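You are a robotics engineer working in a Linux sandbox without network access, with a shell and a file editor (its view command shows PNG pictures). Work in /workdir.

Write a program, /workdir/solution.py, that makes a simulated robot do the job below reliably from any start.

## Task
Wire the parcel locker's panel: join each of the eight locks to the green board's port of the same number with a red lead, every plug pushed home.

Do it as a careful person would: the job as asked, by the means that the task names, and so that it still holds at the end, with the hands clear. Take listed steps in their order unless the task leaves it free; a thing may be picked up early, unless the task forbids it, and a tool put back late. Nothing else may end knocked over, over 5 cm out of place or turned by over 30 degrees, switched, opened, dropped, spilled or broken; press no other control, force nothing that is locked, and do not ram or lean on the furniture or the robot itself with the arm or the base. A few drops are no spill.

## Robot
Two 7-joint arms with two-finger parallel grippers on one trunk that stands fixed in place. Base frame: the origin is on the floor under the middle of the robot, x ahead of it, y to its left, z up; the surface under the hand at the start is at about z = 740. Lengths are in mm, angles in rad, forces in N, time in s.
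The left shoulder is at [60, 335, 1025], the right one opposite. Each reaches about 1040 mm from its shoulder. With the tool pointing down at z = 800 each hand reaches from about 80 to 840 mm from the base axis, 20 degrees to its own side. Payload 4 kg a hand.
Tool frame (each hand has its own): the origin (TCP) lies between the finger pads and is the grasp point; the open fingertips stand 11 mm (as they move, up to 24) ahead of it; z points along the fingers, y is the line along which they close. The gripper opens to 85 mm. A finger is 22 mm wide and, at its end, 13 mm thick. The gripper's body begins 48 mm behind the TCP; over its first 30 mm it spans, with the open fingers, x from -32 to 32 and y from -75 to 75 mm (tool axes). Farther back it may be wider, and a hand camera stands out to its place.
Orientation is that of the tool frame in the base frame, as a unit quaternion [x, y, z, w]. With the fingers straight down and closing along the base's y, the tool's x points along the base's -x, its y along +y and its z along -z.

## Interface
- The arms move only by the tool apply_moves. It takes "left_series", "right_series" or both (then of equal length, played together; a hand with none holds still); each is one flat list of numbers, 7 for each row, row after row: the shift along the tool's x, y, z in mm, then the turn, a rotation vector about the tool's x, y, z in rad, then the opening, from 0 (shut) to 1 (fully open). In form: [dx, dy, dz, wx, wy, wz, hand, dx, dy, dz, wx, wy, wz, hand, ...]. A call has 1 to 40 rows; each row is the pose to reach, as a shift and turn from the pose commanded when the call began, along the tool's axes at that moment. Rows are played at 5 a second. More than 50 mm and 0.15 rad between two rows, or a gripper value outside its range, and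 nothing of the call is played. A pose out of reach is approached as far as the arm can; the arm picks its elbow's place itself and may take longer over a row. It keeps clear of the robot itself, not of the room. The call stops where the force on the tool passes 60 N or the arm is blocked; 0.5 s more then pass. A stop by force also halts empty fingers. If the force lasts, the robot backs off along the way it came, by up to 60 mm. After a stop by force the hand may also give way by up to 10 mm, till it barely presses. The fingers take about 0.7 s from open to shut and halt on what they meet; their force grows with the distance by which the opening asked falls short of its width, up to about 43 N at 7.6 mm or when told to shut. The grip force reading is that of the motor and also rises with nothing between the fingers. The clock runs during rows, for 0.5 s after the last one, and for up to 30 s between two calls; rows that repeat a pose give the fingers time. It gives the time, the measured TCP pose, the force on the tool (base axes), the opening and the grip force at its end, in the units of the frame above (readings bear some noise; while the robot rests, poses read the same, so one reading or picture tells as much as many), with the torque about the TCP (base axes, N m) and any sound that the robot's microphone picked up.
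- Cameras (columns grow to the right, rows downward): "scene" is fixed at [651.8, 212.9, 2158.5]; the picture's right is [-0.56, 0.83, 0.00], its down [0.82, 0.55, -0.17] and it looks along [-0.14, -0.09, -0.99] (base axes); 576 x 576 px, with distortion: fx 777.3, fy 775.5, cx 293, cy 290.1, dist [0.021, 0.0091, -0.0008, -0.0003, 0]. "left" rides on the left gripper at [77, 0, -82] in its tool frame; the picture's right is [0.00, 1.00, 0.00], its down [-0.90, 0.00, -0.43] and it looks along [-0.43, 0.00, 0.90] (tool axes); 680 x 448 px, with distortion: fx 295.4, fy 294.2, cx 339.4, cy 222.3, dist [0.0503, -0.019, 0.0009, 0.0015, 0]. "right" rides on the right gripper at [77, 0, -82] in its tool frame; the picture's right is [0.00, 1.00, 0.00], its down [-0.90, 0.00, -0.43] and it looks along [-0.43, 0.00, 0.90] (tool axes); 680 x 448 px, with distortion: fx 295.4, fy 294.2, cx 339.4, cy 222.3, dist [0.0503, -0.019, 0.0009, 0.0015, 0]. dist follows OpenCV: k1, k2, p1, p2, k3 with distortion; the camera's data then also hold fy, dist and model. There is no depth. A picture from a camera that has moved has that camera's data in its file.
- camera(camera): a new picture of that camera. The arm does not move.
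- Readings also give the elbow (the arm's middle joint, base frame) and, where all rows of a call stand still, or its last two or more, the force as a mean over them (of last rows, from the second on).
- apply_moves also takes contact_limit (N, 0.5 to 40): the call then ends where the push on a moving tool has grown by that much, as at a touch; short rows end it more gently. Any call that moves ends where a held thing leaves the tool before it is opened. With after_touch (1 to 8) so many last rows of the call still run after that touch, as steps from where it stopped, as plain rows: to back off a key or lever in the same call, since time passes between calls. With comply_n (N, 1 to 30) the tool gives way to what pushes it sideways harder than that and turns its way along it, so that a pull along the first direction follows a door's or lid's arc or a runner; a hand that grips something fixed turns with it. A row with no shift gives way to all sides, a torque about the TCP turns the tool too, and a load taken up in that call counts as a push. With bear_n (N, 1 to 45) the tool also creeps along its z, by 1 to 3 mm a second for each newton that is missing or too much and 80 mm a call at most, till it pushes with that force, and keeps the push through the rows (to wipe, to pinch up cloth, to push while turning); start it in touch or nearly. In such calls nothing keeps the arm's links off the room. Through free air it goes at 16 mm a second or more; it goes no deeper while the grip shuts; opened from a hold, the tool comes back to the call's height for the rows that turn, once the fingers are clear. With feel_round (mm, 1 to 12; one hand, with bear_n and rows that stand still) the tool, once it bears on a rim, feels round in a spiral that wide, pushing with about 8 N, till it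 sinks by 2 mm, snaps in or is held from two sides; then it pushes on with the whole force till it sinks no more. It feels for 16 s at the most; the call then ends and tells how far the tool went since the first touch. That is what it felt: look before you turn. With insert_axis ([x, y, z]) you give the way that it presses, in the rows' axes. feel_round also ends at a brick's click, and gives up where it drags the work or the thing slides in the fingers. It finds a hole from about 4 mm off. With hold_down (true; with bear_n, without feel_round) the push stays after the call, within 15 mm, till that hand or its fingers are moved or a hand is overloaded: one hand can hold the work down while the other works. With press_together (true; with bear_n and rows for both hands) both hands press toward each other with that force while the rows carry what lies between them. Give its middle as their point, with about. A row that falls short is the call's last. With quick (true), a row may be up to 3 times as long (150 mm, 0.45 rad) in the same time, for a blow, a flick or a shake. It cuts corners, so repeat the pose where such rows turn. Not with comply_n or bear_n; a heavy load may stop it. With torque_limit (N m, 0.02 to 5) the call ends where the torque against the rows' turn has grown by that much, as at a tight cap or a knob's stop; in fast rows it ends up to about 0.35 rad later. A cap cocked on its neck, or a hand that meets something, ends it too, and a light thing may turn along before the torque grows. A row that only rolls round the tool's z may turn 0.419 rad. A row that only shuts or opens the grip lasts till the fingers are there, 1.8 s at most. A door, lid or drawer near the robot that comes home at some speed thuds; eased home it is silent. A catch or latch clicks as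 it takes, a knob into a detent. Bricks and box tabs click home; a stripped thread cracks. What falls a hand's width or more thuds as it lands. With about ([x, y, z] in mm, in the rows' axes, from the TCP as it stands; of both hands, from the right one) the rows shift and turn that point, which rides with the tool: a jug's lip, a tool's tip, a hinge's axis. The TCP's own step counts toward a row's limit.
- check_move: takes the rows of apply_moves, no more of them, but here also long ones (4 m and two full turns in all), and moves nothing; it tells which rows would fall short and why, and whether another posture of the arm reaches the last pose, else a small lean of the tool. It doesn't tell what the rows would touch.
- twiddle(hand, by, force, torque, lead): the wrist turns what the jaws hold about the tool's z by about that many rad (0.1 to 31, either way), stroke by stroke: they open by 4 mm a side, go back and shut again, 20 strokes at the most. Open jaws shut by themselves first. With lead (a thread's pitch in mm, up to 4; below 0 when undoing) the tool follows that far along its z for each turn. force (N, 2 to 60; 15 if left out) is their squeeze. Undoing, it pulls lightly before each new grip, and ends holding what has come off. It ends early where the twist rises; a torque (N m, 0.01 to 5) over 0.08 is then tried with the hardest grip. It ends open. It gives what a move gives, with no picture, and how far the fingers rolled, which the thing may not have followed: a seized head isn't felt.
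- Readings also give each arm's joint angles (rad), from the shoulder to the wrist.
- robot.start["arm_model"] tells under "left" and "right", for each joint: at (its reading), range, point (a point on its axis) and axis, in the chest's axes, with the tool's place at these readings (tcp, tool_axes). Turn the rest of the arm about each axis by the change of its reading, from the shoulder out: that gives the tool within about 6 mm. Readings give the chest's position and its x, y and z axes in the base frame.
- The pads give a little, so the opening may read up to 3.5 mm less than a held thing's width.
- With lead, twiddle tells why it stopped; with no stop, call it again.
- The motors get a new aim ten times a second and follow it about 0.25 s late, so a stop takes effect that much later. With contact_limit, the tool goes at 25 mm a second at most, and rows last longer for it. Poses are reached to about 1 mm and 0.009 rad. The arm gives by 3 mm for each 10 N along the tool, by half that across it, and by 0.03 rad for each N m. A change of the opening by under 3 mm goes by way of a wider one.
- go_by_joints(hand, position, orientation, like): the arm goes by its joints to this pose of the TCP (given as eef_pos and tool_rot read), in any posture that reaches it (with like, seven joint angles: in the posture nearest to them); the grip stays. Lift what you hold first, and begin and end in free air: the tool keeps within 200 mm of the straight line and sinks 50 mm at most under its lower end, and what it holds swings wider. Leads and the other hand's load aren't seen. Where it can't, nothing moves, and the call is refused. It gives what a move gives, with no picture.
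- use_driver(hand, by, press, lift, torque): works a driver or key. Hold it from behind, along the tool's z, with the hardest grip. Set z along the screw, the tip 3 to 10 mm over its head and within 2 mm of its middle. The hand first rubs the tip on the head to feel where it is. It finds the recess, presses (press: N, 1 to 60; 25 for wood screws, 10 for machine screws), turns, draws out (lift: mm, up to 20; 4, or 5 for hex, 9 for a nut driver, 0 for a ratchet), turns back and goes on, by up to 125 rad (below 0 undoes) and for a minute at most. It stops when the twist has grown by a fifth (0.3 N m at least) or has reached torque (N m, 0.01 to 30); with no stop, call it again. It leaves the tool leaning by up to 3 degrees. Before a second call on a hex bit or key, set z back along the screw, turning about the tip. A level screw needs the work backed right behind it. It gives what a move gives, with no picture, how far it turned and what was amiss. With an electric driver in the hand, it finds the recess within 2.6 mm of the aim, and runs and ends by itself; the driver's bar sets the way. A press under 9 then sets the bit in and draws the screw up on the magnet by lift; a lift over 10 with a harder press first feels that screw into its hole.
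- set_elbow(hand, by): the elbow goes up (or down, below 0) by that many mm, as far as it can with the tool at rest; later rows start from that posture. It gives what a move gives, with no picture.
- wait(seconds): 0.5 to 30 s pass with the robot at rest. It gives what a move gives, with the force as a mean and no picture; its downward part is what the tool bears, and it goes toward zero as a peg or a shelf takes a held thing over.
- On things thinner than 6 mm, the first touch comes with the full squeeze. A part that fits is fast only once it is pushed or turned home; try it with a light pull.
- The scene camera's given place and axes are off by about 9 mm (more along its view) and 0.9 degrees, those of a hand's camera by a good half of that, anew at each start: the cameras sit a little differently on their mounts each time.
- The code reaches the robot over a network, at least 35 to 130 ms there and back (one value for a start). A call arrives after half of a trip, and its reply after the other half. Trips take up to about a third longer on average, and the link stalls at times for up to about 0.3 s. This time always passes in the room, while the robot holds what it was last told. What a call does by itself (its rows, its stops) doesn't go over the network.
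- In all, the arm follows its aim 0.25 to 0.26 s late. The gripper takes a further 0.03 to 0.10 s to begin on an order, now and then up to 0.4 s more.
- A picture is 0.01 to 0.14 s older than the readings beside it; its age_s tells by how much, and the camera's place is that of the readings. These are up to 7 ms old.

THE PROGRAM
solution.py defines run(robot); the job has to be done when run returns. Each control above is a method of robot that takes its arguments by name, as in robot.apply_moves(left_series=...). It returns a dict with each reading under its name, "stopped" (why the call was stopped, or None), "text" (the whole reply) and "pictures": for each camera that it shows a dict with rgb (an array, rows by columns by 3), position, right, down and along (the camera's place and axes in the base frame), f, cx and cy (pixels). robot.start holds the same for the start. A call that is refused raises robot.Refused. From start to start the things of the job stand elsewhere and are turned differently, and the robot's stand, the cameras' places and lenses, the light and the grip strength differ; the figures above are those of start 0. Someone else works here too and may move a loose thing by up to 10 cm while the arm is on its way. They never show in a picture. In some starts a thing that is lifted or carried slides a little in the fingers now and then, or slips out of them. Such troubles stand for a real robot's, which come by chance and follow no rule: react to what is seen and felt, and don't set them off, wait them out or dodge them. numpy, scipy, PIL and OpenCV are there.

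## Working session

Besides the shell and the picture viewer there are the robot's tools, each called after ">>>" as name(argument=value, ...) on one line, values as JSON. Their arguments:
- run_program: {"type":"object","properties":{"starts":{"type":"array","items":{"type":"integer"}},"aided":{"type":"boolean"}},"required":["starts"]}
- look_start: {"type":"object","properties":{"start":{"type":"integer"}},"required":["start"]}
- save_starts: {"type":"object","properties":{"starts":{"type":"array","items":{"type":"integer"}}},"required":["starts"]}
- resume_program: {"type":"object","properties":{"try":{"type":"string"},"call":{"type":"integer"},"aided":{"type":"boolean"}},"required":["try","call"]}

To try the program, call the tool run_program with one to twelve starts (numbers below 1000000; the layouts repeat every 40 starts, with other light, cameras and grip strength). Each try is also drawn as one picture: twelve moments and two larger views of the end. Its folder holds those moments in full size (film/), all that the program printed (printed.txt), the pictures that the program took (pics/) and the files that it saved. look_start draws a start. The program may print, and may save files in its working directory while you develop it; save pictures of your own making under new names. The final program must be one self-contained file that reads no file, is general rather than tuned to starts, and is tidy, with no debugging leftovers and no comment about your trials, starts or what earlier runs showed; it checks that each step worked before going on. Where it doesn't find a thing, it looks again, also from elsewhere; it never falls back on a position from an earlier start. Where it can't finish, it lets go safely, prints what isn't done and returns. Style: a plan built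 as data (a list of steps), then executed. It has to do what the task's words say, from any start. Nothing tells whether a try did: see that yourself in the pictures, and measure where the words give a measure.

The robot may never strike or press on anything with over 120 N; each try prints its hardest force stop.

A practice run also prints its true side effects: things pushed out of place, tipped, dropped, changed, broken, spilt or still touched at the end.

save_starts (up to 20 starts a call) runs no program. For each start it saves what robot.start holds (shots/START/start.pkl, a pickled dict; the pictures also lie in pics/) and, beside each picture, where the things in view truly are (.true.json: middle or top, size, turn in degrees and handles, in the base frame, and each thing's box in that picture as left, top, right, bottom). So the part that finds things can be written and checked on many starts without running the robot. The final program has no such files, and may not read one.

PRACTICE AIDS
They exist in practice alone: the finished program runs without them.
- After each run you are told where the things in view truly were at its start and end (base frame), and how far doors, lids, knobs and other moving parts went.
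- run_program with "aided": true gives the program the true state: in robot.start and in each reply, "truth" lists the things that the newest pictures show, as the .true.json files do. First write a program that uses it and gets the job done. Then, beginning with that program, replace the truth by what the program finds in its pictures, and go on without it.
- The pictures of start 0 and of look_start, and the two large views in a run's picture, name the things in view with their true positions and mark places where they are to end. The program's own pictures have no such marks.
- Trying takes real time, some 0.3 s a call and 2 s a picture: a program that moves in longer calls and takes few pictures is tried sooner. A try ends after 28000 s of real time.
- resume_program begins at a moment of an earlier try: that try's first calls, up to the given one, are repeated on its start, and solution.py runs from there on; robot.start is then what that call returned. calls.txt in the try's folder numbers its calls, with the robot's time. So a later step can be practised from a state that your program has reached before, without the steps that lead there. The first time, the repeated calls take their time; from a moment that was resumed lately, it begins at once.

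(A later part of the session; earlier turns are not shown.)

>>> run_program(starts=[24,25,26,27,28,29,41,45,48,49,54,58])

```text
start 24: the program ran to its end; ended at 1095 s after 686 calls; force stops 0; side effects: none; picture: runs/014_start24/film.png
truly, at the start (base frame, mm): lock lead middle [394.0, 341.0, 743.0]; barrel plug middle [509.0, 316.0, 746.0], turned -114.0 degrees; barrel plug middle [490.0, 273.0, 746.0], turned -114.0 degrees; lock lead middle [523.0, 233.0, 743.0]; barrel plug middle [634.0, 278.0, 746.0], turned -83.0 degrees; barrel plug middle [639.0, 231.0, 746.0], turned -83.0 degrees; lock lead middle [449.0, 66.0, 744.0]; barrel plug middle [541.0, 146.0, 747.0], turned -56.0 degrees; barrel plug middle [554.0, 103.0, 749.0], turned -56.0 degrees; lock lead middle [516.0, 83.0, 744.0]; barrel plug middle [631.0, 54.0, 746.0], turned -117.0 degrees; barrel plug middle [609.0, 13.0, 746.0], turned -115.0 degrees; lock lead middle [446.0, -49.0, 743.0]; barrel plug middle [563.0, -58.0, 746.0], turned -106.0 degrees; barrel plug middle [550.0, -103.0, 746.0], turned -106.0 degrees; lock lead middle [427.0, -207.0, 743.0]
truly, at the end (base frame, mm): lock lead middle [563.0, 169.0, 768.0]; barrel plug middle [666.0, 279.0, 776.0], turned -89.0 degrees; barrel plug middle [666.0, 66.0, 776.0], turned -93.0 degrees; lock lead middle [584.0, 195.0, 771.0]; barrel plug middle [667.0, 341.0, 776.0], turned -89.0 degrees; barrel plug middle [667.0, 99.0, 775.0], turned -90.0 degrees; lock lead middle [575.0, 117.0, 763.0]; barrel plug middle [667.0, 217.0, 776.0], turned -90.0 degrees; barrel plug middle [667.0, 32.0, 776.0], turned -91.0 degrees; lock lead middle [573.0, 81.0, 762.0]; barrel plug middle [667.0, 155.0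, 775.0], turned -90.0 degrees; barrel plug middle [667.0, -2.0, 776.0], turned -92.0 degrees; lock lead middle [558.0, -114.0, 758.0]; barrel plug middle [667.0, -37.0, 776.0], turned -90.0 degrees; barrel plug middle [667.0, -195.0, 776.0], turned -90.0 degrees; lock lead middle [561.0, -163.0, 759.0]
All eight locks are wired.

start 25: the program ran to its end; ended at 801 s after 483 calls; force stops 0; side effects: none; picture: runs/014_start25/film.png
truly, at the start (base frame, mm): lock lead middle [482.0, 309.0, 743.0]; barrel plug middle [597.0, 335.0, 746.0], turned -89.0 degrees; barrel plug middle [597.0, 288.0, 746.0], turned -89.0 degrees; lock lead middle [525.0, 215.0, 743.0]; barrel plug middle [641.0, 232.0, 746.0], turned -94.0 degrees; barrel plug middle [638.0, 185.0, 746.0], turned -94.0 degrees; lock lead middle [512.0, 37.0, 743.0]; barrel plug middle [617.0, 90.0, 746.0], turned -75.0 degrees; barrel plug middle [630.0, 45.0, 746.0], turned -75.0 degrees; lock lead middle [423.0, 6.0, 744.0]; barrel plug middle [540.0, -3.0, 746.0], turned -105.0 degrees; barrel plug middle [528.0, -48.0, 746.0], turned -106.0 degrees; lock lead middle [520.0, -87.0, 743.0]; barrel plug middle [636.0, -68.0, 746.0], turned -92.0 degrees; barrel plug middle [634.0, -115.0, 746.0], turned -92.0 degrees; lock lead middle [524.0, -218.0, 744.0]
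truly, at the end (base frame, mm): lock lead middle [570.0, 170.0, 760.0]; barrel plug middle [667.0, 291.0, 776.0], turned -90.0 degrees; barrel plug middle [667.0, 49.0, 776.0], turned -90.0 degrees; lock lead middle [565.0, 122.0, 758.0]; barrel plug middle [667.0, 229.0, 776.0], turned -90.0 degrees; barrel plug middle [667.0, 15.0, 776.0], turned -90.0 degrees; lock lead middle [561.0, 73.0, 758.0]; barrel plug middle [667.0, 167.0, 776.0], turned -90.0 degrees; barrel plug middle [667.0, -19.0, 776.0], turned -90.0 degrees; lock lead middle [558.0, -171.0, 760.0]; barrel plug middle [667.0, -87.0, 776.0], turned -90.0 degrees; barrel plug middle [667.0, -245.0, 776.0], turned -90.0 degrees; lock lead middle [558.0, 26.0, 760.0]; barrel plug middle [667.0, 105.0, 776.0], turned -90.0 degrees; barrel plug middle [667.0, -53.0, 776.0], turned -91.0 degrees; lock lead middle [565.0, -251.0, 760.0]
All eight locks are wired.

start 26: the program ran to its end; ended at 936 s after 568 calls; force stops 0; side effects: none; picture: runs/014_start26/film.png
truly, at the start (base frame, mm): lock lead middle [415.0, 189.0, 743.0]; barrel plug middle [499.0, 274.0, 746.0], turned -56.0 degrees; barrel plug middle [521.0, 234.0, 747.0], turned -52.0 degrees; lock lead middle [519.0, 109.0, 744.0]; barrel plug middle [599.0, 194.0, 747.0], turned -57.0 degrees; barrel plug middle [630.0, 153.0, 746.0], turned -60.0 degrees; lock lead middle [506.0, 145.0, 745.0]; barrel plug middle [617.0, 99.0, 747.0], turned -126.0 degrees; barrel plug middle [585.0, 59.0, 747.0], turned -130.0 degrees; lock lead middle [509.0, -52.0, 743.0]; barrel plug middle [613.0, 3.0, 746.0], turned -74.0 degrees; barrel plug middle [626.0, -42.0, 746.0], turned -74.0 degrees; lock lead middle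 [440.0, -159.0, 743.0]; barrel plug middle [537.0, -92.0, 746.0], turned -67.0 degrees; barrel plug middle [556.0, -135.0, 746.0], turned -67.0 degrees; lock lead middle [520.0, -125.0, 749.0]
truly, at the end (base frame, mm): lock lead middle [570.0, 169.0, 762.0]; barrel plug middle [667.0, 291.0, 776.0], turned -90.0 degrees; barrel plug middle [667.0, 49.0, 776.0], turned -90.0 degrees; lock lead middle [567.0, 120.0, 758.0]; barrel plug middle [667.0, 229.0, 776.0], turned -89.0 degrees; barrel plug middle [667.0, 15.0, 776.0], turned -91.0 degrees; lock lead middle [564.0, 92.0, 758.0]; barrel plug middle [667.0, 167.0, 776.0], turned -90.0 degrees; barrel plug middle [666.0, -18.0, 776.0], turned -93.0 degrees; lock lead middle [558.0, 26.0, 759.0]; barrel plug middle [667.0, 105.0, 776.0], turned -90.0 degrees; barrel plug middle [667.0, -53.0, 776.0], turned -90.0 degrees; lock lead middle [561.0, -209.0, 761.0]; barrel plug middle [667.0, -121.0, 776.0], turned -90.0 degrees; barrel plug middle [667.0, -307.0, 776.0], turned -90.0 degrees; lock lead middle [561.0, -185.0, 758.0]
All eight locks are wired.

start 27: the program ran to its end; ended at 846 s after 509 calls; force stops 0; side effects: none; picture: runs/014_start27/film.png
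truly, at the start (base frame, mm): lock lead middle [414.0, 200.0, 743.0]; barrel plug middle [491.0, 289.0, 746.0], turned -53.0 degrees; barrel plug middle [520.0, 251.0, 746.0], turned -53.0 degrees; lock lead middle [487.0, 146.0, 743.0]; barrel plug middle [601.0, 175.0, 746.0], turned -87.0 degrees; barrel plug middle [603.0, 128.0, 746.0], turned -87.0 degrees; lock lead middle [447.0, 67.0, 743.0]; barrel plug middle [563.0, 88.0, 746.0], turned -91.0 degrees; barrel plug middle [562.0, 41.0, 747.0], turned -91.0 degrees; lock lead middle [536.0, 16.0, 743.0]; barrel plug middle [638.0, 73.0, 746.0], turned -107.0 degrees; barrel plug middle [625.0, 28.0, 746.0], turned -107.0 degrees; lock lead middle [509.0, -111.0, 743.0]; barrel plug middle [616.0, -62.0, 746.0], turned -77.0 degrees; barrel plug middle [626.0, -108.0, 746.0], turned -77.0 degrees; lock lead middle [395.0, -160.0, 744.0]
truly, at the end (base frame, mm): lock lead middle [570.0, 169.0, 761.0]; barrel plug middle [667.0, 291.0, 776.0], turned -90.0 degrees; barrel plug middle [667.0, 49.0, 776.0], turned -90.0 degrees; lock lead middle [563.0, 81.0, 759.0]; barrel plug middle [667.0, 167.0, 776.0], turned -90.0 degrees; barrel plug middle [667.0, -19.0, 776.0], turned -90.0 degrees; lock lead middle [566.0, 112.0, 760.0]; barrel plug middle [667.0, 229.0, 776.0], turned -89.0 degrees; barrel plug middle [667.0, 15.0, 776.0], turned -89.0 degrees; lock lead middle [582.0, 17.0, 758.0]; barrel plug middle [667.0, -53.0, 776.0], turned -90.0 degrees; barrel plug middle [666.0, 105.0, 776.0], turned -89.0 degrees; lock lead middle [560.0, -212.0, 761.0]; barrel plug middle [667.0, -121.0, 776.0], turned -89.0 degrees; barrel plug middle [667.0, -306.0, 776.0], turned -92.0 degrees; lock lead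 middle [559.0, -173.0, 759.0]
All eight locks are wired.

start 28: the program ran to its end; ended at 997 s after 607 calls; force stops 0; side effects: none; picture: runs/014_start28/film.png
truly, at the start (base frame, mm): lock lead middle [369.0, 301.0, 742.0]; barrel plug middle [484.0, 328.0, 746.0], turned -88.0 degrees; barrel plug middle [485.0, 282.0, 746.0], turned -88.0 degrees; lock lead middle [412.0, 220.0, 743.0]; barrel plug middle [530.0, 216.0, 746.0], turned -103.0 degrees; barrel plug middle [519.0, 171.0, 746.0], turned -103.0 degrees; lock lead middle [505.0, 88.0, 743.0]; barrel plug middle [604.0, 131.0, 746.0], turned -61.0 degrees; barrel plug middle [627.0, 90.0, 746.0], turned -61.0 degrees; lock lead middle [447.0, 32.0, 744.0]; barrel plug middle [564.0, 62.0, 746.0], turned -85.0 degrees; barrel plug middle [559.0, 15.0, 746.0], turned -86.0 degrees; lock lead middle [417.0, -27.0, 744.0]; barrel plug middle [533.0, -30.0, 746.0], turned -102.0 degrees; barrel plug middle [526.0, -76.0, 746.0], turned -104.0 degrees; lock lead middle [426.0, -101.0, 743.0]
truly, at the end (base frame, mm): lock lead middle [570.0, 220.0, 762.0]; barrel plug middle [667.0, 341.0, 776.0], turned -89.0 degrees; barrel plug middle [667.0, 99.0, 776.0], turned -90.0 degrees; lock lead middle [565.0, 173.0, 760.0]; barrel plug middle [667.0, 279.0, 776.0], turned -90.0 degrees; barrel plug middle [667.0, 65.0, 776.0], turned -90.0 degrees; lock lead middle [563.0, 137.0, 759.0]; barrel plug middle [667.0, 217.0, 776.0], turned -89.0 degrees; barrel plug middle [666.0, 32.0, 777.0], turned -92.0 degrees; lock lead middle [563.0, 72.0, 755.0]; barrel plug middle [667.0, 155.0, 776.0], turned -89.0 degrees; barrel plug middle [667.0, -3.0, 775.0], turned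 -89.0 degrees; lock lead middle [558.0, -118.0, 760.0]; barrel plug middle [667.0, -37.0, 776.0], turned -90.0 degrees; barrel plug middle [667.0, -195.0, 776.0], turned -91.0 degrees; lock lead middle [561.0, -167.0, 758.0]
All eight locks are wired.

start 29: the program ran to its end; ended at 875 s after 545 calls; force stops 0; side effects: none; picture: runs/014_start29/film.png
truly, at the start (base frame, mm): lock lead middle [372.0, 439.0, 743.0]; barrel plug middle [489.0, 456.0, 746.0], turned -93.0 degrees; barrel plug middle [486.0, 409.0, 746.0], turned -94.0 degrees; lock lead middle [427.0, 400.0, 744.0]; barrel plug middle [538.0, 360.0, 746.0], turned -121.0 degrees; barrel plug middle [513.0, 320.0, 746.0], turned -121.0 degrees; lock lead middle [379.0, 248.0, 743.0]; barrel plug middle [496.0, 248.0, 746.0], turned -102.0 degrees; barrel plug middle [487.0, 202.0, 746.0], turned -102.0 degrees; lock lead middle [428.0, 124.0, 743.0]; barrel plug middle [544.0, 145.0, 746.0], turned -91.0 degrees; barrel plug middle [542.0, 98.0, 746.0], turned -91.0 degrees; lock lead middle [441.0, -4.0, 743.0]; barrel plug middle [544.0, 52.0, 746.0], turned -75.0 degrees; barrel plug middle [559.0, 7.0, 746.0], turned -72.0 degrees; lock lead middle [363.0, -30.0, 744.0]
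truly, at the end (base frame, mm): lock lead middle [521.0, 317.0, 762.0]; barrel plug middle [617.0, 441.0, 776.0], turned -90.0 degrees; barrel plug middle [617.0, 199.0, 776.0], turned -90.0 degrees; lock lead middle [515.0, 273.0, 757.0]; barrel plug middle [617.0, 379.0, 776.0], turned -90.0 degrees; barrel plug middle [617.0, 165.0, 776.0], turned -90.0 degrees; lock lead middle [511.0, 223.0, 758.0]; barrel plug middle [617.0, 317.0, 776.0], turned -90.0 degrees; barrel plug middle [617.0, 131.0, 776.0], turned -90.0 degrees; lock lead middle [508.0, 177.0, 759.0]; barrel plug middle [617.0, 255.0, 776.0], turned -90.0 degrees; barrel plug middle [617.0, 97.0, 776.0], turned -90.0 degrees; lock lead middle [508.0, -16.0, 758.0]; barrel plug middle [617.0, 63.0, 776.0], turned -90.0 degrees; barrel plug middle [617.0, -95.0, 776.0], turned -90.0 degrees; lock lead middle [511.0, -64.0, 759.0]
All eight locks are wired.

start 41: the program ran to its end; ended at 830 s after 484 calls; force stops 0; side effects: none; picture: runs/014_start41/film.png
truly, at the start (base frame, mm): lock lead middle [559.0, 354.0, 743.0]; barrel plug middle [677.0, 353.0, 746.0], turned -102.0 degrees; barrel plug middle [667.0, 307.0, 746.0], turned -102.0 degrees; lock lead middle [465.0, 188.0, 743.0]; barrel plug middle [563.0, 254.0, 746.0], turned -68.0 degrees; barrel plug middle [581.0, 210.0, 746.0], turned -68.0 degrees; lock lead middle [427.0, 49.0, 743.0]; barrel plug middle [540.0, 82.0, 746.0], turned -85.0 degrees; barrel plug middle [544.0, 36.0, 746.0], turned -85.0 degrees; lock lead middle [506.0, 107.0, 744.0]; barrel plug middle [621.0, 128.0, 746.0], turned -94.0 degrees; barrel plug middle [618.0, 81.0, 746.0], turned -94.0 degrees; lock lead middle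 [560.0, -8.0, 743.0]; barrel plug middle [678.0, -17.0, 746.0], turned -109.0 degrees; barrel plug middle [663.0, -61.0, 746.0], turned -109.0 degrees; lock lead middle [569.0, -179.0, 743.0]
truly, at the end (base frame, mm): lock lead middle [620.0, 220.0, 761.0]; barrel plug middle [717.0, 341.0, 776.0], turned -90.0 degrees; barrel plug middle [717.0, 99.0, 776.0], turned -90.0 degrees; lock lead middle [615.0, 172.0, 760.0]; barrel plug middle [716.0, 279.0, 776.0], turned -90.0 degrees; barrel plug middle [717.0, 65.0, 776.0], turned -90.0 degrees; lock lead middle [608.0, 76.0, 759.0]; barrel plug middle [717.0, 155.0, 776.0], turned -90.0 degrees; barrel plug middle [717.0, -3.0, 776.0], turned -90.0 degrees; lock lead middle [611.0, 122.0, 757.0]; barrel plug middle [717.0, 217.0, 776.0], turned -90.0 degrees; barrel plug middle [717.0, 31.0, 776.0], turned -90.0 degrees; lock lead middle [608.0, -119.0, 758.0]; barrel plug middle [717.0, -37.0, 776.0], turned -90.0 degrees; barrel plug middle [717.0, -195.0, 776.0], turned -90.0 degrees; lock lead middle [612.0, -160.0, 758.0]
All eight locks are wired.

start 45: the program ran to its end; ended at 792 s after 484 calls; force stops 0; side effects: none; picture: runs/014_start45/film.png
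truly, at the start (base frame, mm): lock lead middle [395.0, 234.0, 743.0]; barrel plug middle [506.0, 272.0, 746.0], turned -83.0 degrees; barrel plug middle [512.0, 225.0, 746.0], turned -83.0 degrees; lock lead middle [365.0, 100.0, 743.0]; barrel plug middle [476.0, 138.0, 746.0], turned -82.0 degrees; barrel plug middle [482.0, 92.0, 746.0], turned -82.0 degrees; lock lead middle [339.0, 16.0, 743.0]; barrel plug middle [449.0, 57.0, 746.0], turned -82.0 degrees; barrel plug middle [456.0, 10.0, 746.0], turned -81.0 degrees; lock lead middle [405.0, -48.0, 743.0]; barrel plug middle [515.0, -19.0, 746.0], turned -95.0 degrees; barrel plug middle [524.0, -64.0, 746.0], turned -88.0 degrees; lock lead middle [388.0, -88.0, 744.0]; barrel plug middle [493.0, -139.0, 746.0], turned -122.0 degrees; barrel plug middle [480.0, -155.0, 746.0], turned -116.0 degrees; lock lead middle [314.0, -262.0, 743.0]
truly, at the end (base frame, mm): lock lead middle [470.0, 119.0, 762.0]; barrel plug middle [567.0, 241.0, 776.0], turned -90.0 degrees; barrel plug middle [567.0, -1.0, 776.0], turned -90.0 degrees; lock lead middle [465.0, 73.0, 760.0]; barrel plug middle [567.0, 179.0, 776.0], turned -90.0 degrees; barrel plug middle [567.0, -35.0, 776.0], turned -90.0 degrees; lock lead middle [461.0, 24.0, 759.0]; barrel plug middle [567.0, 117.0, 776.0], turned -89.0 degrees; barrel plug middle [567.0, -69.0, 776.0], turned -90.0 degrees; lock lead middle [458.0, -24.0, 758.0]; barrel plug middle [567.0, 55.0, 776.0], turned -89.0 degrees; barrel plug middle [567.0, -103.0, 776.0], turned -90.0 degrees; lock lead middle [458.0, -217.0, 759.0]; barrel plug middle [567.0, -137.0, 776.0], turned -90.0 degrees; barrel plug middle [567.0, -295.0, 776.0], turned -90.0 degrees; lock lead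 middle [461.0, -261.0, 759.0]
All eight locks are wired.

start 48: the program ran to its end; ended at 821 s after 485 calls; force stops 0; side effects: none; picture: runs/014_start48/film.png
truly, at the start (base frame, mm): lock lead middle [474.0, 287.0, 743.0]; barrel plug middle [591.0, 309.0, 746.0], turned -95.0 degrees; barrel plug middle [587.0, 262.0, 746.0], turned -95.0 degrees; lock lead middle [341.0, 31.0, 744.0]; barrel plug middle [453.0, 70.0, 747.0], turned -82.0 degrees; barrel plug middle [457.0, 23.0, 746.0], turned -83.0 degrees; lock lead middle [464.0, 61.0, 743.0]; barrel plug middle [575.0, 100.0, 746.0], turned -83.0 degrees; barrel plug middle [581.0, 53.0, 746.0], turned -83.0 degrees; lock lead middle [419.0, -91.0, 743.0]; barrel plug middle [535.0, -68.0, 746.0], turned -91.0 degrees; barrel plug middle [534.0, -115.0, 746.0], turned -91.0 degrees; lock lead middle [391.0, -181.0, 743.0]; barrel plug middle [506.0, -158.0, 746.0], turned -90.0 degrees; barrel plug middle [506.0, -205.0, 746.0], turned -90.0 degrees; lock lead middle [417.0, -281.0, 743.0]
truly, at the end (base frame, mm): lock lead middle [520.0, 118.0, 762.0]; barrel plug middle [617.0, 241.0, 776.0], turned -90.0 degrees; barrel plug middle [617.0, -1.0, 776.0], turned -90.0 degrees; lock lead middle [511.0, 25.0, 758.0]; barrel plug middle [617.0, 117.0, 776.0], turned -90.0 degrees; barrel plug middle [617.0, -69.0, 776.0], turned -91.0 degrees; lock lead middle [515.0, 73.0, 758.0]; barrel plug middle [617.0, 179.0, 776.0], turned -89.0 degrees; barrel plug middle [617.0, -35.0, 776.0], turned -90.0 degrees; lock lead middle [508.0, -23.0, 758.0]; barrel plug middle [617.0, 55.0, 776.0], turned -90.0 degrees; barrel plug middle [617.0, -103.0, 776.0], turned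 -90.0 degrees; lock lead middle [508.0, -212.0, 758.0]; barrel plug middle [617.0, -137.0, 776.0], turned -90.0 degrees; barrel plug middle [616.0, -294.0, 775.0], turned -93.0 degrees; lock lead middle [516.0, -307.0, 758.0]
All eight locks are wired.

start 49: the program ran to its end; ended at 770 s after 483 calls; force stops 0; side effects: none; picture: runs/014_start49/film.png
truly, at the start (base frame, mm): lock lead middle [464.0, 467.0, 743.0]; barrel plug middle [582.0, 463.0, 746.0], turned -103.0 degrees; barrel plug middle [571.0, 417.0, 746.0], turned -103.0 degrees; lock lead middle [518.0, 397.0, 743.0]; barrel plug middle [637.0, 390.0, 746.0], turned -109.0 degrees; barrel plug middle [622.0, 345.0, 746.0], turned -109.0 degrees; lock lead middle [478.0, 274.0, 743.0]; barrel plug middle [593.0, 248.0, 746.0], turned -115.0 degrees; barrel plug middle [574.0, 205.0, 746.0], turned -115.0 degrees; lock lead middle [478.0, 172.0, 743.0]; barrel plug middle [593.0, 147.0, 746.0], turned -114.0 degrees; barrel plug middle [574.0, 104.0, 746.0], turned -113.0 degrees; lock lead middle [440.0, 40.0, 743.0]; barrel plug middle [555.0, 63.0, 746.0], turned -90.0 degrees; barrel plug middle [555.0, 16.0, 746.0], turned -90.0 degrees; lock lead middle [515.0, -17.0, 743.0]
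truly, at the end (base frame, mm): lock lead middle [570.0, 319.0, 760.0]; barrel plug middle [667.0, 441.0, 776.0], turned -90.0 degrees; barrel plug middle [667.0, 199.0, 776.0], turned -90.0 degrees; lock lead middle [565.0, 269.0, 760.0]; barrel plug middle [667.0, 379.0, 776.0], turned -90.0 degrees; barrel plug middle [667.0, 165.0, 776.0], turned -90.0 degrees; lock lead middle [561.0, 225.0, 758.0]; barrel plug middle [667.0, 317.0, 776.0], turned -90.0 degrees; barrel plug middle [667.0, 131.0, 776.0], turned -90.0 degrees; lock lead middle [558.0, 177.0, 758.0]; barrel plug middle [667.0, 255.0, 776.0], turned -90.0 degrees; barrel plug middle [667.0, 97.0, 776.0], turned -90.0 degrees; lock lead middle [558.0, -14.0, 757.0]; barrel plug middle [667.0, 63.0, 776.0], turned -90.0 degrees; barrel plug middle [667.0, -95.0, 776.0], turned -90.0 degrees; lock lead middle [561.0, -67.0, 758.0]
All eight locks are wired.

start 54: the program ran to its end; ended at 781 s after 466 calls; force stops 0; side effects: none; picture: runs/014_start54/film.png
truly, at the start (base frame, mm): lock lead middle [341.0, 384.0, 743.0]; barrel plug middle [458.0, 381.0, 746.0], turned -103.0 degrees; barrel plug middle [448.0, 335.0, 746.0], turned -103.0 degrees; lock lead middle [469.0, 297.0, 743.0]; barrel plug middle [574.0, 353.0, 746.0], turned -79.0 degrees; barrel plug middle [584.0, 306.0, 746.0], turned -78.0 degrees; lock lead middle [461.0, 156.0, 743.0]; barrel plug middle [575.0, 187.0, 746.0], turned -86.0 degrees; barrel plug middle [578.0, 141.0, 746.0], turned -86.0 degrees; lock lead middle [468.0, 73.0, 745.0]; barrel plug middle [584.0, 82.0, 746.0], turned -87.0 degrees; barrel plug middle [578.0, 39.0, 746.0], turned -107.0 degrees; lock lead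 middle [400.0, 98.0, 745.0]; barrel plug middle [506.0, 72.0, 749.0], turned -120.0 degrees; barrel plug middle [509.0, 48.0, 747.0], turned -100.0 degrees; lock lead middle [460.0, 35.0, 745.0]
truly, at the end (base frame, mm): lock lead middle [520.0, 270.0, 760.0]; barrel plug middle [617.0, 391.0, 776.0], turned -90.0 degrees; barrel plug middle [617.0, 149.0, 776.0], turned -90.0 degrees; lock lead middle [515.0, 219.0, 759.0]; barrel plug middle [617.0, 329.0, 776.0], turned -90.0 degrees; barrel plug middle [617.0, 115.0, 776.0], turned -90.0 degrees; lock lead middle [512.0, 177.0, 756.0]; barrel plug middle [616.0, 268.0, 775.0], turned -92.0 degrees; barrel plug middle [617.0, 81.0, 776.0], turned -90.0 degrees; lock lead middle [512.0, 106.0, 758.0]; barrel plug middle [617.0, 205.0, 776.0], turned -89.0 degrees; barrel plug middle [617.0, 47.0, 776.0], turned -90.0 degrees; lock lead middle [518.0, -47.0, 761.0]; barrel plug middle [617.0, 13.0, 776.0], turned -91.0 degrees; barrel plug middle [617.0, -145.0, 776.0], turned -92.0 degrees; lock lead middle [511.0, -112.0, 759.0]
All eight locks are wired.

start 58: the program ran to its end; ended at 843 s after 504 calls; force stops 0; side effects: none; picture: runs/014_start58/film.png
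truly, at the start (base frame, mm): lock lead middle [312.0, 381.0, 743.0]; barrel plug middle [427.0, 357.0, 746.0], turned -114.0 degrees; barrel plug middle [408.0, 314.0, 746.0], turned -114.0 degrees; lock lead middle [385.0, 185.0, 743.0]; barrel plug middle [478.0, 258.0, 746.0], turned -66.0 degrees; barrel plug middle [499.0, 215.0, 746.0], turned -63.0 degrees; lock lead middle [362.0, 164.0, 746.0]; barrel plug middle [485.0, 151.0, 747.0], turned -103.0 degrees; barrel plug middle [459.0, 109.0, 746.0], turned -102.0 degrees; lock lead middle [357.0, 0.0, 744.0]; barrel plug middle [462.0, 51.0, 746.0], turned -72.0 degrees; barrel plug middle [466.0, 30.0, 747.0], turned -66.0 degrees; lock lead middle [379.0, -38.0, 744.0]; barrel plug middle [500.0, -50.0, 746.0], turned -103.0 degrees; barrel plug middle [480.0, -87.0, 746.0], turned -103.0 degrees; lock lead middle [424.0, -149.0, 743.0]
truly, at the end (base frame, mm): lock lead middle [465.0, 172.0, 761.0]; barrel plug middle [567.0, 279.0, 776.0], turned -89.0 degrees; barrel plug middle [567.0, 65.0, 776.0], turned -90.0 degrees; lock lead middle [471.0, 211.0, 758.0]; barrel plug middle [567.0, 341.0, 776.0], turned -89.0 degrees; barrel plug middle [567.0, 99.0, 776.0], turned -90.0 degrees; lock lead middle [478.0, 130.0, 763.0]; barrel plug middle [567.0, 31.0, 776.0], turned -91.0 degrees; barrel plug middle [566.0, 216.0, 776.0], turned 94.0 degrees; lock lead middle [459.0, 78.0, 758.0]; barrel plug middle [566.0, 155.0, 775.0], turned -89.0 degrees; barrel plug middle [567.0, -3.0, 776.0], turned -90.0 degrees; lock lead middle [459.0, -105.0, 757.0]; barrel plug middle [567.0, -37.0, 775.0], turned -90.0 degrees; barrel plug middle [566.0, -194.0, 775.0], turned -92.0 degrees; lock lead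 middle [463.0, -174.0, 758.0]
All eight locks are wired.
```

```bash
cd /workdir && python3 odd.py '014_start*' && ls runs/014_start58 runs/014_start58/film
```

```text
== 014_start24 28 scenes  END real 2305 All eight locks are wired.
  S11 (-43,68,6|-45) r0.0 l !the plug is held too high to be put in
  S16 cable(-125,153,20|79) r0.0 l
  S17 (-20,146,7|-31) r0.0 l !a finger landed on something
  S18 (-20,147,6|-28) r8.2 l !the fingers did not get the plug alone
  S19 (-20,146,7|-31) r14.6 l !a finger landed on something
  S20 cable(-73,178,8|-3) r5.5 l
  S21 cable(-57,175,6|3) r6.2 l
  S22 cable(-70,166,9|33) r15.3 l
  S24 P1-L1:60/38 (-14,237,36|0) r0.0 l PRESSlock3
  S25 P1-L1:60/12 (-14,175,36|0) r0.0 l PRESSlock4
  S26 P1-L1:60/31 (-14,119,36|0) r0.0 l PRESSport1
  S27 P4-L4:28/4 P3-L3:24/4 P2-L2:16/4 P1-L1:60/4
== 014_start25 19 scenes  END real 1639 All eight locks are wired.
  S14 cable(-221,52,3|-12) r0.0 l
  S16 cable(-193,50,5|38) r0.0 l
== 014_start26 23 scenes  END real 2015 All eight locks are wired.
  S8 cable(-215,292,2|-64) r0.0 l
  S9 cable(-163,-192,6|-66) r0.0 r
  S12 cable(-124,177,7|-105) r0.0 l
  S13 cable(-114,180,10|-101) r0.0 l
  S16 (-109,-2,7|43) r0.0 r !another cable lies over the plug
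  S20 cable(-180,245,2|-46) r0.0 l
== 014_start27 20 scenes  END real 1738 All eight locks are wired.
  S4 (-130,-210,7|-49) r0.5 r !another cable lies over the plug
  S11 cable(-150,-121,10|67) r9.4 r
  S13 cable(-158,154,7|-76) r0.0 l
== 014_start28 25 scenes  END real 2042 All eight locks are wired.
  S8 cable(-94,118,5|-35) r0.0 l
  S13 (-70,2,8|-33) r1.3 r !a finger landed on something
  S15 (-68,9,7|-27) r1.9 r !a finger landed on something
  S18 (-63,23,7|-22) r5.5 l !the fingers did not get the plug alone
  S19 (-50,35,7|-16) r4.1 l !the fingers did not get the plug alone
  S20 P4-L4:60/47 cable(-102,48,6|10) r0.0 l
  S21 cable(-170,10,4|61) r0.0 l
  S23 (-14,17,36|0) r0.0 l PRESSport4
== 014_start29 22 scenes  END real 1868 All eight locks are wired.
  S13 cable(-204,226,2|-52) r0.0 l
  S15 cable(-152,-208,13|-78) r0.6 r
  S16 cable(-211,-222,15|-65) r0.0 r
  S18 cable(-194,-226,4|43) r0.0 r
  S19 cable(-175,-281,6|30) r0.0 r
== 014_start41 19 scenes  END real 1638 All eight locks are wired.
  S9 cable(-175,-273,3|79) r0.0 r
  S11 cable(-188,101,4|80) r0.0 l
== 014_start45 19 scenes  END real 1621 All eight locks are wired.
  S13 cable(-198,-142,2|-49) r0.0 r
  S15 cable(-141,-14,6|-25) r0.0 r
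== 014_start48 19 scenes  END real 1659 All eight locks are wired.
  S3 cable(-218,190,6|46) r0.0 l
  S14 (-92,-286,6|10) r0.0 r !a finger landed on something
== 014_start49 19 scenes  END real 1618 All eight locks are wired.
  S2 (-89,-73,7|-12) r0.0 r !a finger landed on something
  S14 cable(-164,-230,6|58) r0.0 r
== 014_start54 18 scenes  END real 1633 All eight locks are wired.
  S14 cable(-104,-78,6|-33) r0.0 r
== 014_start58 20 scenes  END real 1798 All eight locks are wired.
  S11 cable(-177,-7,4|-63) r0.0 r
  S14 L3-15:60/19 (-71,180,6|-24) r4.0 l !a finger landed on something
  S18 (-14,175,36|0) r0.0 l PRESSlock4
runs/014_start58:
calls.txt
dev.txt
film
film.png
log.pkl
pics
printed.txt
solution.py

runs/014_start58/film:
00_0s.png
01_49s.png
02_89s.png
03_127s.png
04_161s.png
05_201s.png
06_274s.png
07_347s.png
08_440s.png
09_544s.png
10_711s.png
11_843s.png
```

View /workdir/runs/014_start58/film.png

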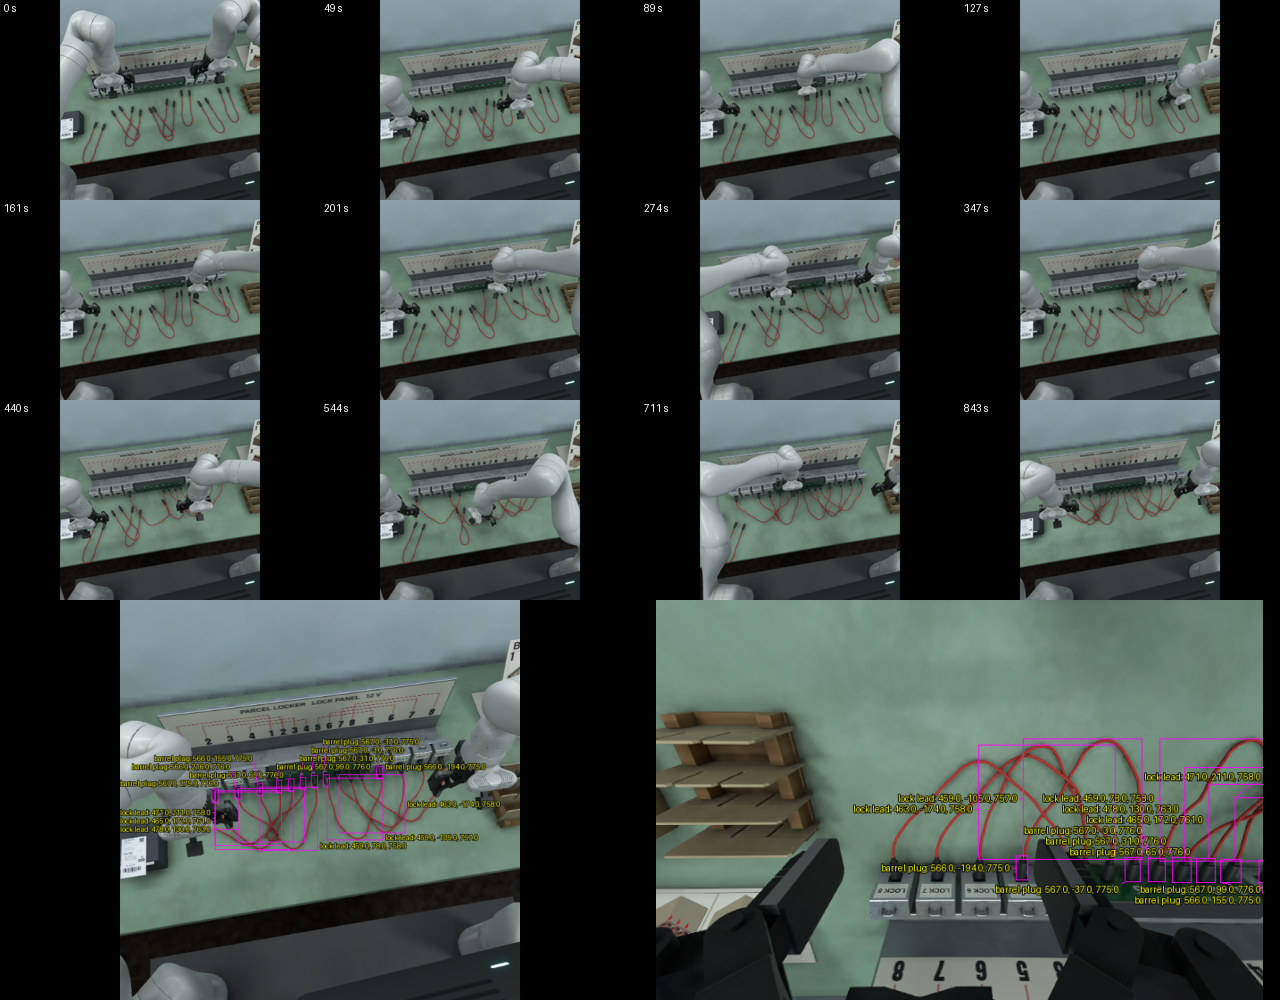

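```bash
cd /workdir; cat showg.py
```

```text
import sys
exec(open('/workdir/devlib.py').read())
R=Run(sys.argv[1]); ks=[int(k) for k in sys.argv[2].split(',')]
Y_=tuple(float(a) for a in sys.argv[3].split(',')); res=float(sys.argv[4]); X_=(-290,10)
ims=[]
for k in ks:
    im=R.draw(k,X_,Y_,res,z=float(sys.argv[5]) if len(sys.argv)>5 else 4); cv2.putText(im,str(k),(5,im.shape[0]-8),0,0.7,(255,255,0),2)
    px=lambda p:np.stack([(Y_[1]-np.asarray(p)[...,1])/res,(X_[1]-np.asarray(p)[...,0])/res],-1)
    for x in R.L:
        if x['kind']=='take' and x['scene']==k:
            g=Grasp(*x['grasp']); draw_grasp(im,px,g._replace(spot=Spot(*g.spot)))
    ims.append(im)
save('a',grid(ims,max(1,int(1900//ims[0].shape[1]))))
```

```bash
cd /workdir && awk '/^SCENE 11 /,/^SCENE 12 /' runs/014_start24/dev.txt | cut -c1-220; awk '/^SCENE 17 /,/^SCENE 20 /' runs/014_start24/dev.txt | cut -c1-220 | grep -v '^SCENE'; python3 showg.py 014_start24 11,16,17,20,22,23 0,380 0.7
```

```text
SCENE 11 c312 pics 118..125 ends 16 dt 4  12(-191,292,7|-24)-13(-171,335,7|-24) 11/60 ; 11(-80,38,6|-51)-15(-43,68,6|-45) 14/17 ; L3-14(-41,114,7|-7) 16/19 ; P8-L8 12/60 ; P7-L7 15/60 ; P6-L6 14/60 ; P5-L5 15/60 ; P1-L1 
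  plan dt 0.1 out {'l6': np.float64(-0.5), 'l5': np.float64(-0.5)}
TAKE c312 15  [-42.9  68.3   6.4] hd -45 pt -2 cost 1.2 risk 0.0 l yaw -33 tilt 15 sh -5.0 side 0 open 25 
  pic 126 left
  c315 t=514.3 l [-48.7  74.1  50.4] e [2.1 0.6 0.6] r [  4 -11   8] F [-0.5 -0.  -0.3] o 2.8 0.1 
  c316 t=515.9 l [-49.   73.8  41.5] e [ 1.8  0.3 -0.3] r [  4 -11   8] F [ 0.  -0.6  1. ] o 24.9 0.1 
  c317 t=517.6 l [-48.3  73.7  29.1] e [0. 0. 0.] r [0 0 0] F [-0.6 -0.3  1. ] o 24.4 0.2 stopped in row 6 (left hand): the force on the tool changed  q [ 0.   1.  -0.8  1.4 -2.2 -0.7 -0.6]
  c318 t=518.9 l [-48.1  73.6  30.1] e [ 0.2 -0.1  1. ] r [-8  2  1] F [-0.3  0.1  2.5] o 13.1 26.8 
  c319 t=520.3 l [-60.7  73.7  85. ] e [-0.7 -0.  -1.1] r [-7  4  1] F [ 0.8  0.  -0.4] o 13.1 27.2 
  pic 127 left
TROUBLE c320 the plug is held too high to be put in
LAY_DOWN
  c321 t=521.8 l [-59.8  74.2  47.8] e [ 0.2  0.5 -2.3] r [-8  2  1] F [-0.4  0.1 -0.7] o 13.1 26.6 
  c322 t=523.5 l [-60.   74.2  30.1] e [0. 0. 0.] r [0 0 0] F [-0.7  0.4  1.3] o 13.1 26.5 stopped in row 5 (left hand): the force on the tool changed  q [ 0.   1.  -0.7  1.5 -2.2 -0.7 -0.6]
  c323 t=524.9 l [-60.   74.2  30.1] e [0. 0. 0.] r [0 0 0] F [ 0.2 -0.4 -0.3] o 22.0 0.1 
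  c324 t=529.4 l [-59.7  73.5 125.5] e [ 0.3 -0.7  0.5] r [0 0 0] F [-1.  -0.6 -0.4] o 22.0 0.0 
SCENE 12 c336 pics 128..135 ends 16 dt 5  13(-191,293,6|-24)-14(-171,336,6|-24) 9/60 ; 11(-51,66,6|-47)-12(-84,42,7|-54) 14/16 ; L3-15(-24,117,6|-21) 16/16 ; P8-L8 12/60 ; P7-L7 15/60 ; P6-L6 14/60 ; P5-L5 13/60 ; P1-L1 
  plan dt 0.0 out {'p5': np.float64(-0.5), 'p1': np.float64(1.0)}
TAKE c460 15  [-20.3 145.7   6.9] hd -31 pt -2 cost 2.8 risk 0.0 l yaw -7 tilt 15 sh -5.0 side 0 open 30 
  pic 184 left
  c463 t=745.2 l [-28.8 149.2  50.1] e [ 1.9  2.7 -1.4] r [ 6 -6  7] F [-0.4 -0.4 -0.1] o 2.0 0.0 
  c464 t=747.0 l [-31.1 146.8  41.6] e [-0.4  0.3 -1.9] r [ 6 -2  7] F [-2.2 -1.7  1.1] o 29.7 0.1 
  c465 t=748.3 l [-30.7 146.4  38.6] e [0. 0. 0.] r [0 0 0] F [-1.1 -1.1  1.3] o 29.7 0.1 stopped in row 4 (left hand): the force on the tool changed  q [ 0.   1.  -0.6  1.5 -2.2 -0.7 -0.9]
TROUBLE c465 a finger landed on something
  c466 t=749.4 l [-30.9 147.1  38.7] e [-0.2  0.7  0.1] r [0 2 0] F [-1.2 -2.9  0.8] o 29.7 0.0 
  c467 t=750.5 l [-30.8 147.6  42. ] e [0. 0. 0.] r [0 0 0] F [-1.5 -1.5  1.9] o 29.7 0.2 stopped in row 3 (left hand): the force on the tool changed  q [ 0.   1.  -0.6  1.5 -2.2 -0.7 -0.9]
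  c468 t=751.5 l [-32.8 138.8  40. ] e [ 4.3 10.2 -2. ] r [ 9  2 11] F [ 2.2  7.5 -0.3] o 30.7 0.0 
  c469 t=756.2 l [-36.  130.2 123.7] e [ 1.1  1.6 -1.3] r [ 0  2 -2] F [-0.   0.1 -0.4] o 30.3 0.0 
  plan dt 0.3 out {'p6': np.float64(-0.5), 'l4': np.float64(0.0), 'p5': np.float64(-0.5), 'p1': np.float64(1.0)}
TAKE c481 15  [-20.  146.8   6.5] hd -28 pt -3 cost 9.4 risk 8.2 l yaw -16 tilt 15 sh -5.0 side 0 open 25 
  pic 193 left
  c484 t=776.5 l [-28.5 149.7  50.4] e [ 1.5  0.2 -0. ] r [-3  1 -6] F [ 0.3 -0.8  0.1] o 1.6 0.0 
  c485 t=778.2 l [-31.5 147.7  41.7] e [-1.5 -1.8 -0.7] r [-6  7 -6] F [-3.2 -2.6 -0.4] o 24.4 0.1 
  c486 t=779.8 l [-30.  146.7  32.5] e [0. 0. 0.] r [0 0 0] F [-0.3  0.6 -1.3] o 24.4 0.1 stopped in row 5 (left hand): the force on the tool changed  q [-0.   1.  -0.7  1.5 -2.2 -0.7 -0.7]
  c487 t=781.4 l [-29.1 146.7  37.7] e [0.9 0.  5.2] r [-1 -4  0] F [-1.5  1.6  5.7] o 0.1 17.2 
TROUBLE c487 the fingers did not get the plug alone
  c488 t=783.2 l [-30.  146.3  37.1] e [ 0.  -0.4  4.6] r [ 1 -2  2] F [-1.  -1.1  0.4] o 21.0 0.1 
  c489 t=784.8 l [-29.3 147.2  50.8] e [0. 0. 0.] r [0 0 0] F [-1.6 -0.5  0.5] o 21.3 0.0 stopped in row 5 (left hand): the force on the tool changed  q [-0.   1.  -0.7  1.5 -2.2 -0.7 -0.7]
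  c490 t=786.0 l [-45.2 135.6  49.2] e [-0.5  1.2 -1.6] r [ 1  6 -2] F [ 0.9  3.4 -1.6] o 22.2 0.0 
  c491 t=789.5 l [-44.8 135.  122.8] e [-0.1  0.6 -2.2] r [-7  5 -5] F [ 0.1 -0.3 -1. ] o 22.2 0.0 
  plan dt 0.3 out {'l4': np.float64(0.0), 'p5': np.float64(-0.5), 'p1': np.float64(1.5), 'p4': np.float64(-0.5)}
TAKE c503 15  [-19.8 146.5   6.7] hd -31 pt -2 cost 16.7 risk 14.6 l yaw -19 tilt 20 sh -5.0 side 0 open 25 [-12.   0.]
  pic 202 left
  c506 t=808.8 l [-43.7 152.1  48.3] e [ 0.3 -0.3 -2.5] r [-6 12 -4] F [-0.1 -0.7  0.2] o 2.3 0.0 
  c507 t=810.6 l [-34.8 148.5  41.2] e [-2.8 -3.9 -1.6] r [-8 10 -6] F [-2.  -2.7  0. ] o 24.5 0.0 
  c508 t=812.2 l [-32.9 147.1  33.6] e [0. 0. 0.] r [0 0 0] F [-1.  -0.5  0.3] o 24.6 0.0 stopped in row 5 (left hand): the force on the tool changed  q [-0.   0.9 -0.6  1.6 -2.1 -0.5 -0.8]
TROUBLE c508 a finger landed on something
  c509 t=813.4 l [-32.9 147.1  33.6] e [0. 0. 0.] r [0 0 0] F [-0.9 -1.1  0.9] o 24.4 0.0 
  c510 t=814.6 l [-33.7 147.3  40. ] e [0. 0. 0.] r [0 0 0] F [-0.9 -0.5  1.4] o 24.4 0.1 stopped in row 3 (left hand): the force on the tool changed  q [-0.   0.9 -0.6  1.6 -2.1 -0.6 -0.8]
  c511 t=815.5 l [-33.6 137.4  38.1] e [-0.7  9.7 -1.9] r [15 10  8] F [-5.3 10.6  2.1] o 25.1 0.0 
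  c512 t=816.5 l [-34.1 140.5  37.5] e [0. 0. 0.] r [0 0 0] F [-1.5  2.4  0.4] o 25.6 0.0 stopped in row 2 (left hand): the force on the tool changed  q [-0.   0.9 -0.6  1.6 -2.2 -0.6 -0.8]
  c513 t=817.7 l [-37.5 150.9  39.1] e [ 0.7 -9.2  1.6] r [ -9  -5 -12] F [ 1.9 -5.4 -0.7] o 24.1 0.1 
  c514 t=819.0 l [-40.8 150.5  46.3] e [0. 0. 0.] r [0 0 0] F [-0.6 -2.2  0.1] o 25.3 0.1 stopped in row 4 (left hand): the force on the tool changed  q [-0.   0.9 -0.6  1.6 -2.2 -0.6 -0.8]
  c515 t=820.2 l [-39.4 137.9  43.7] e [-2.2  7.1 -2.6] r [13  8  2] F [-5.9  4.9  0.2] o 25.3 0.0 
  c516 t=821.4 l [-40.1 139.8  47.8] e [0. 0. 0.] r [0 0 0] F [-2.5  2.8 -1.7] o 25.3 0.0 stopped in row 3 (left hand): the force on the tool changed  q [-0.   0.9 -0.6  1.6 -2.2 -0.6 -0.8]
  c517 t=822.4 l [-49.4 152.8  50.8] e [ 0.1 -4.6  3. ] r [-6 -5 -5] F [-1.4 -2.  -0.1] o 25.3 0.1 
  c518 t=826.1 l [-49.6 155.  126.6] e [-0.1 -2.4  1.6] r [-6 -3 -1] F [0.1 0.1 0. ] o 25.8 0.1 
```

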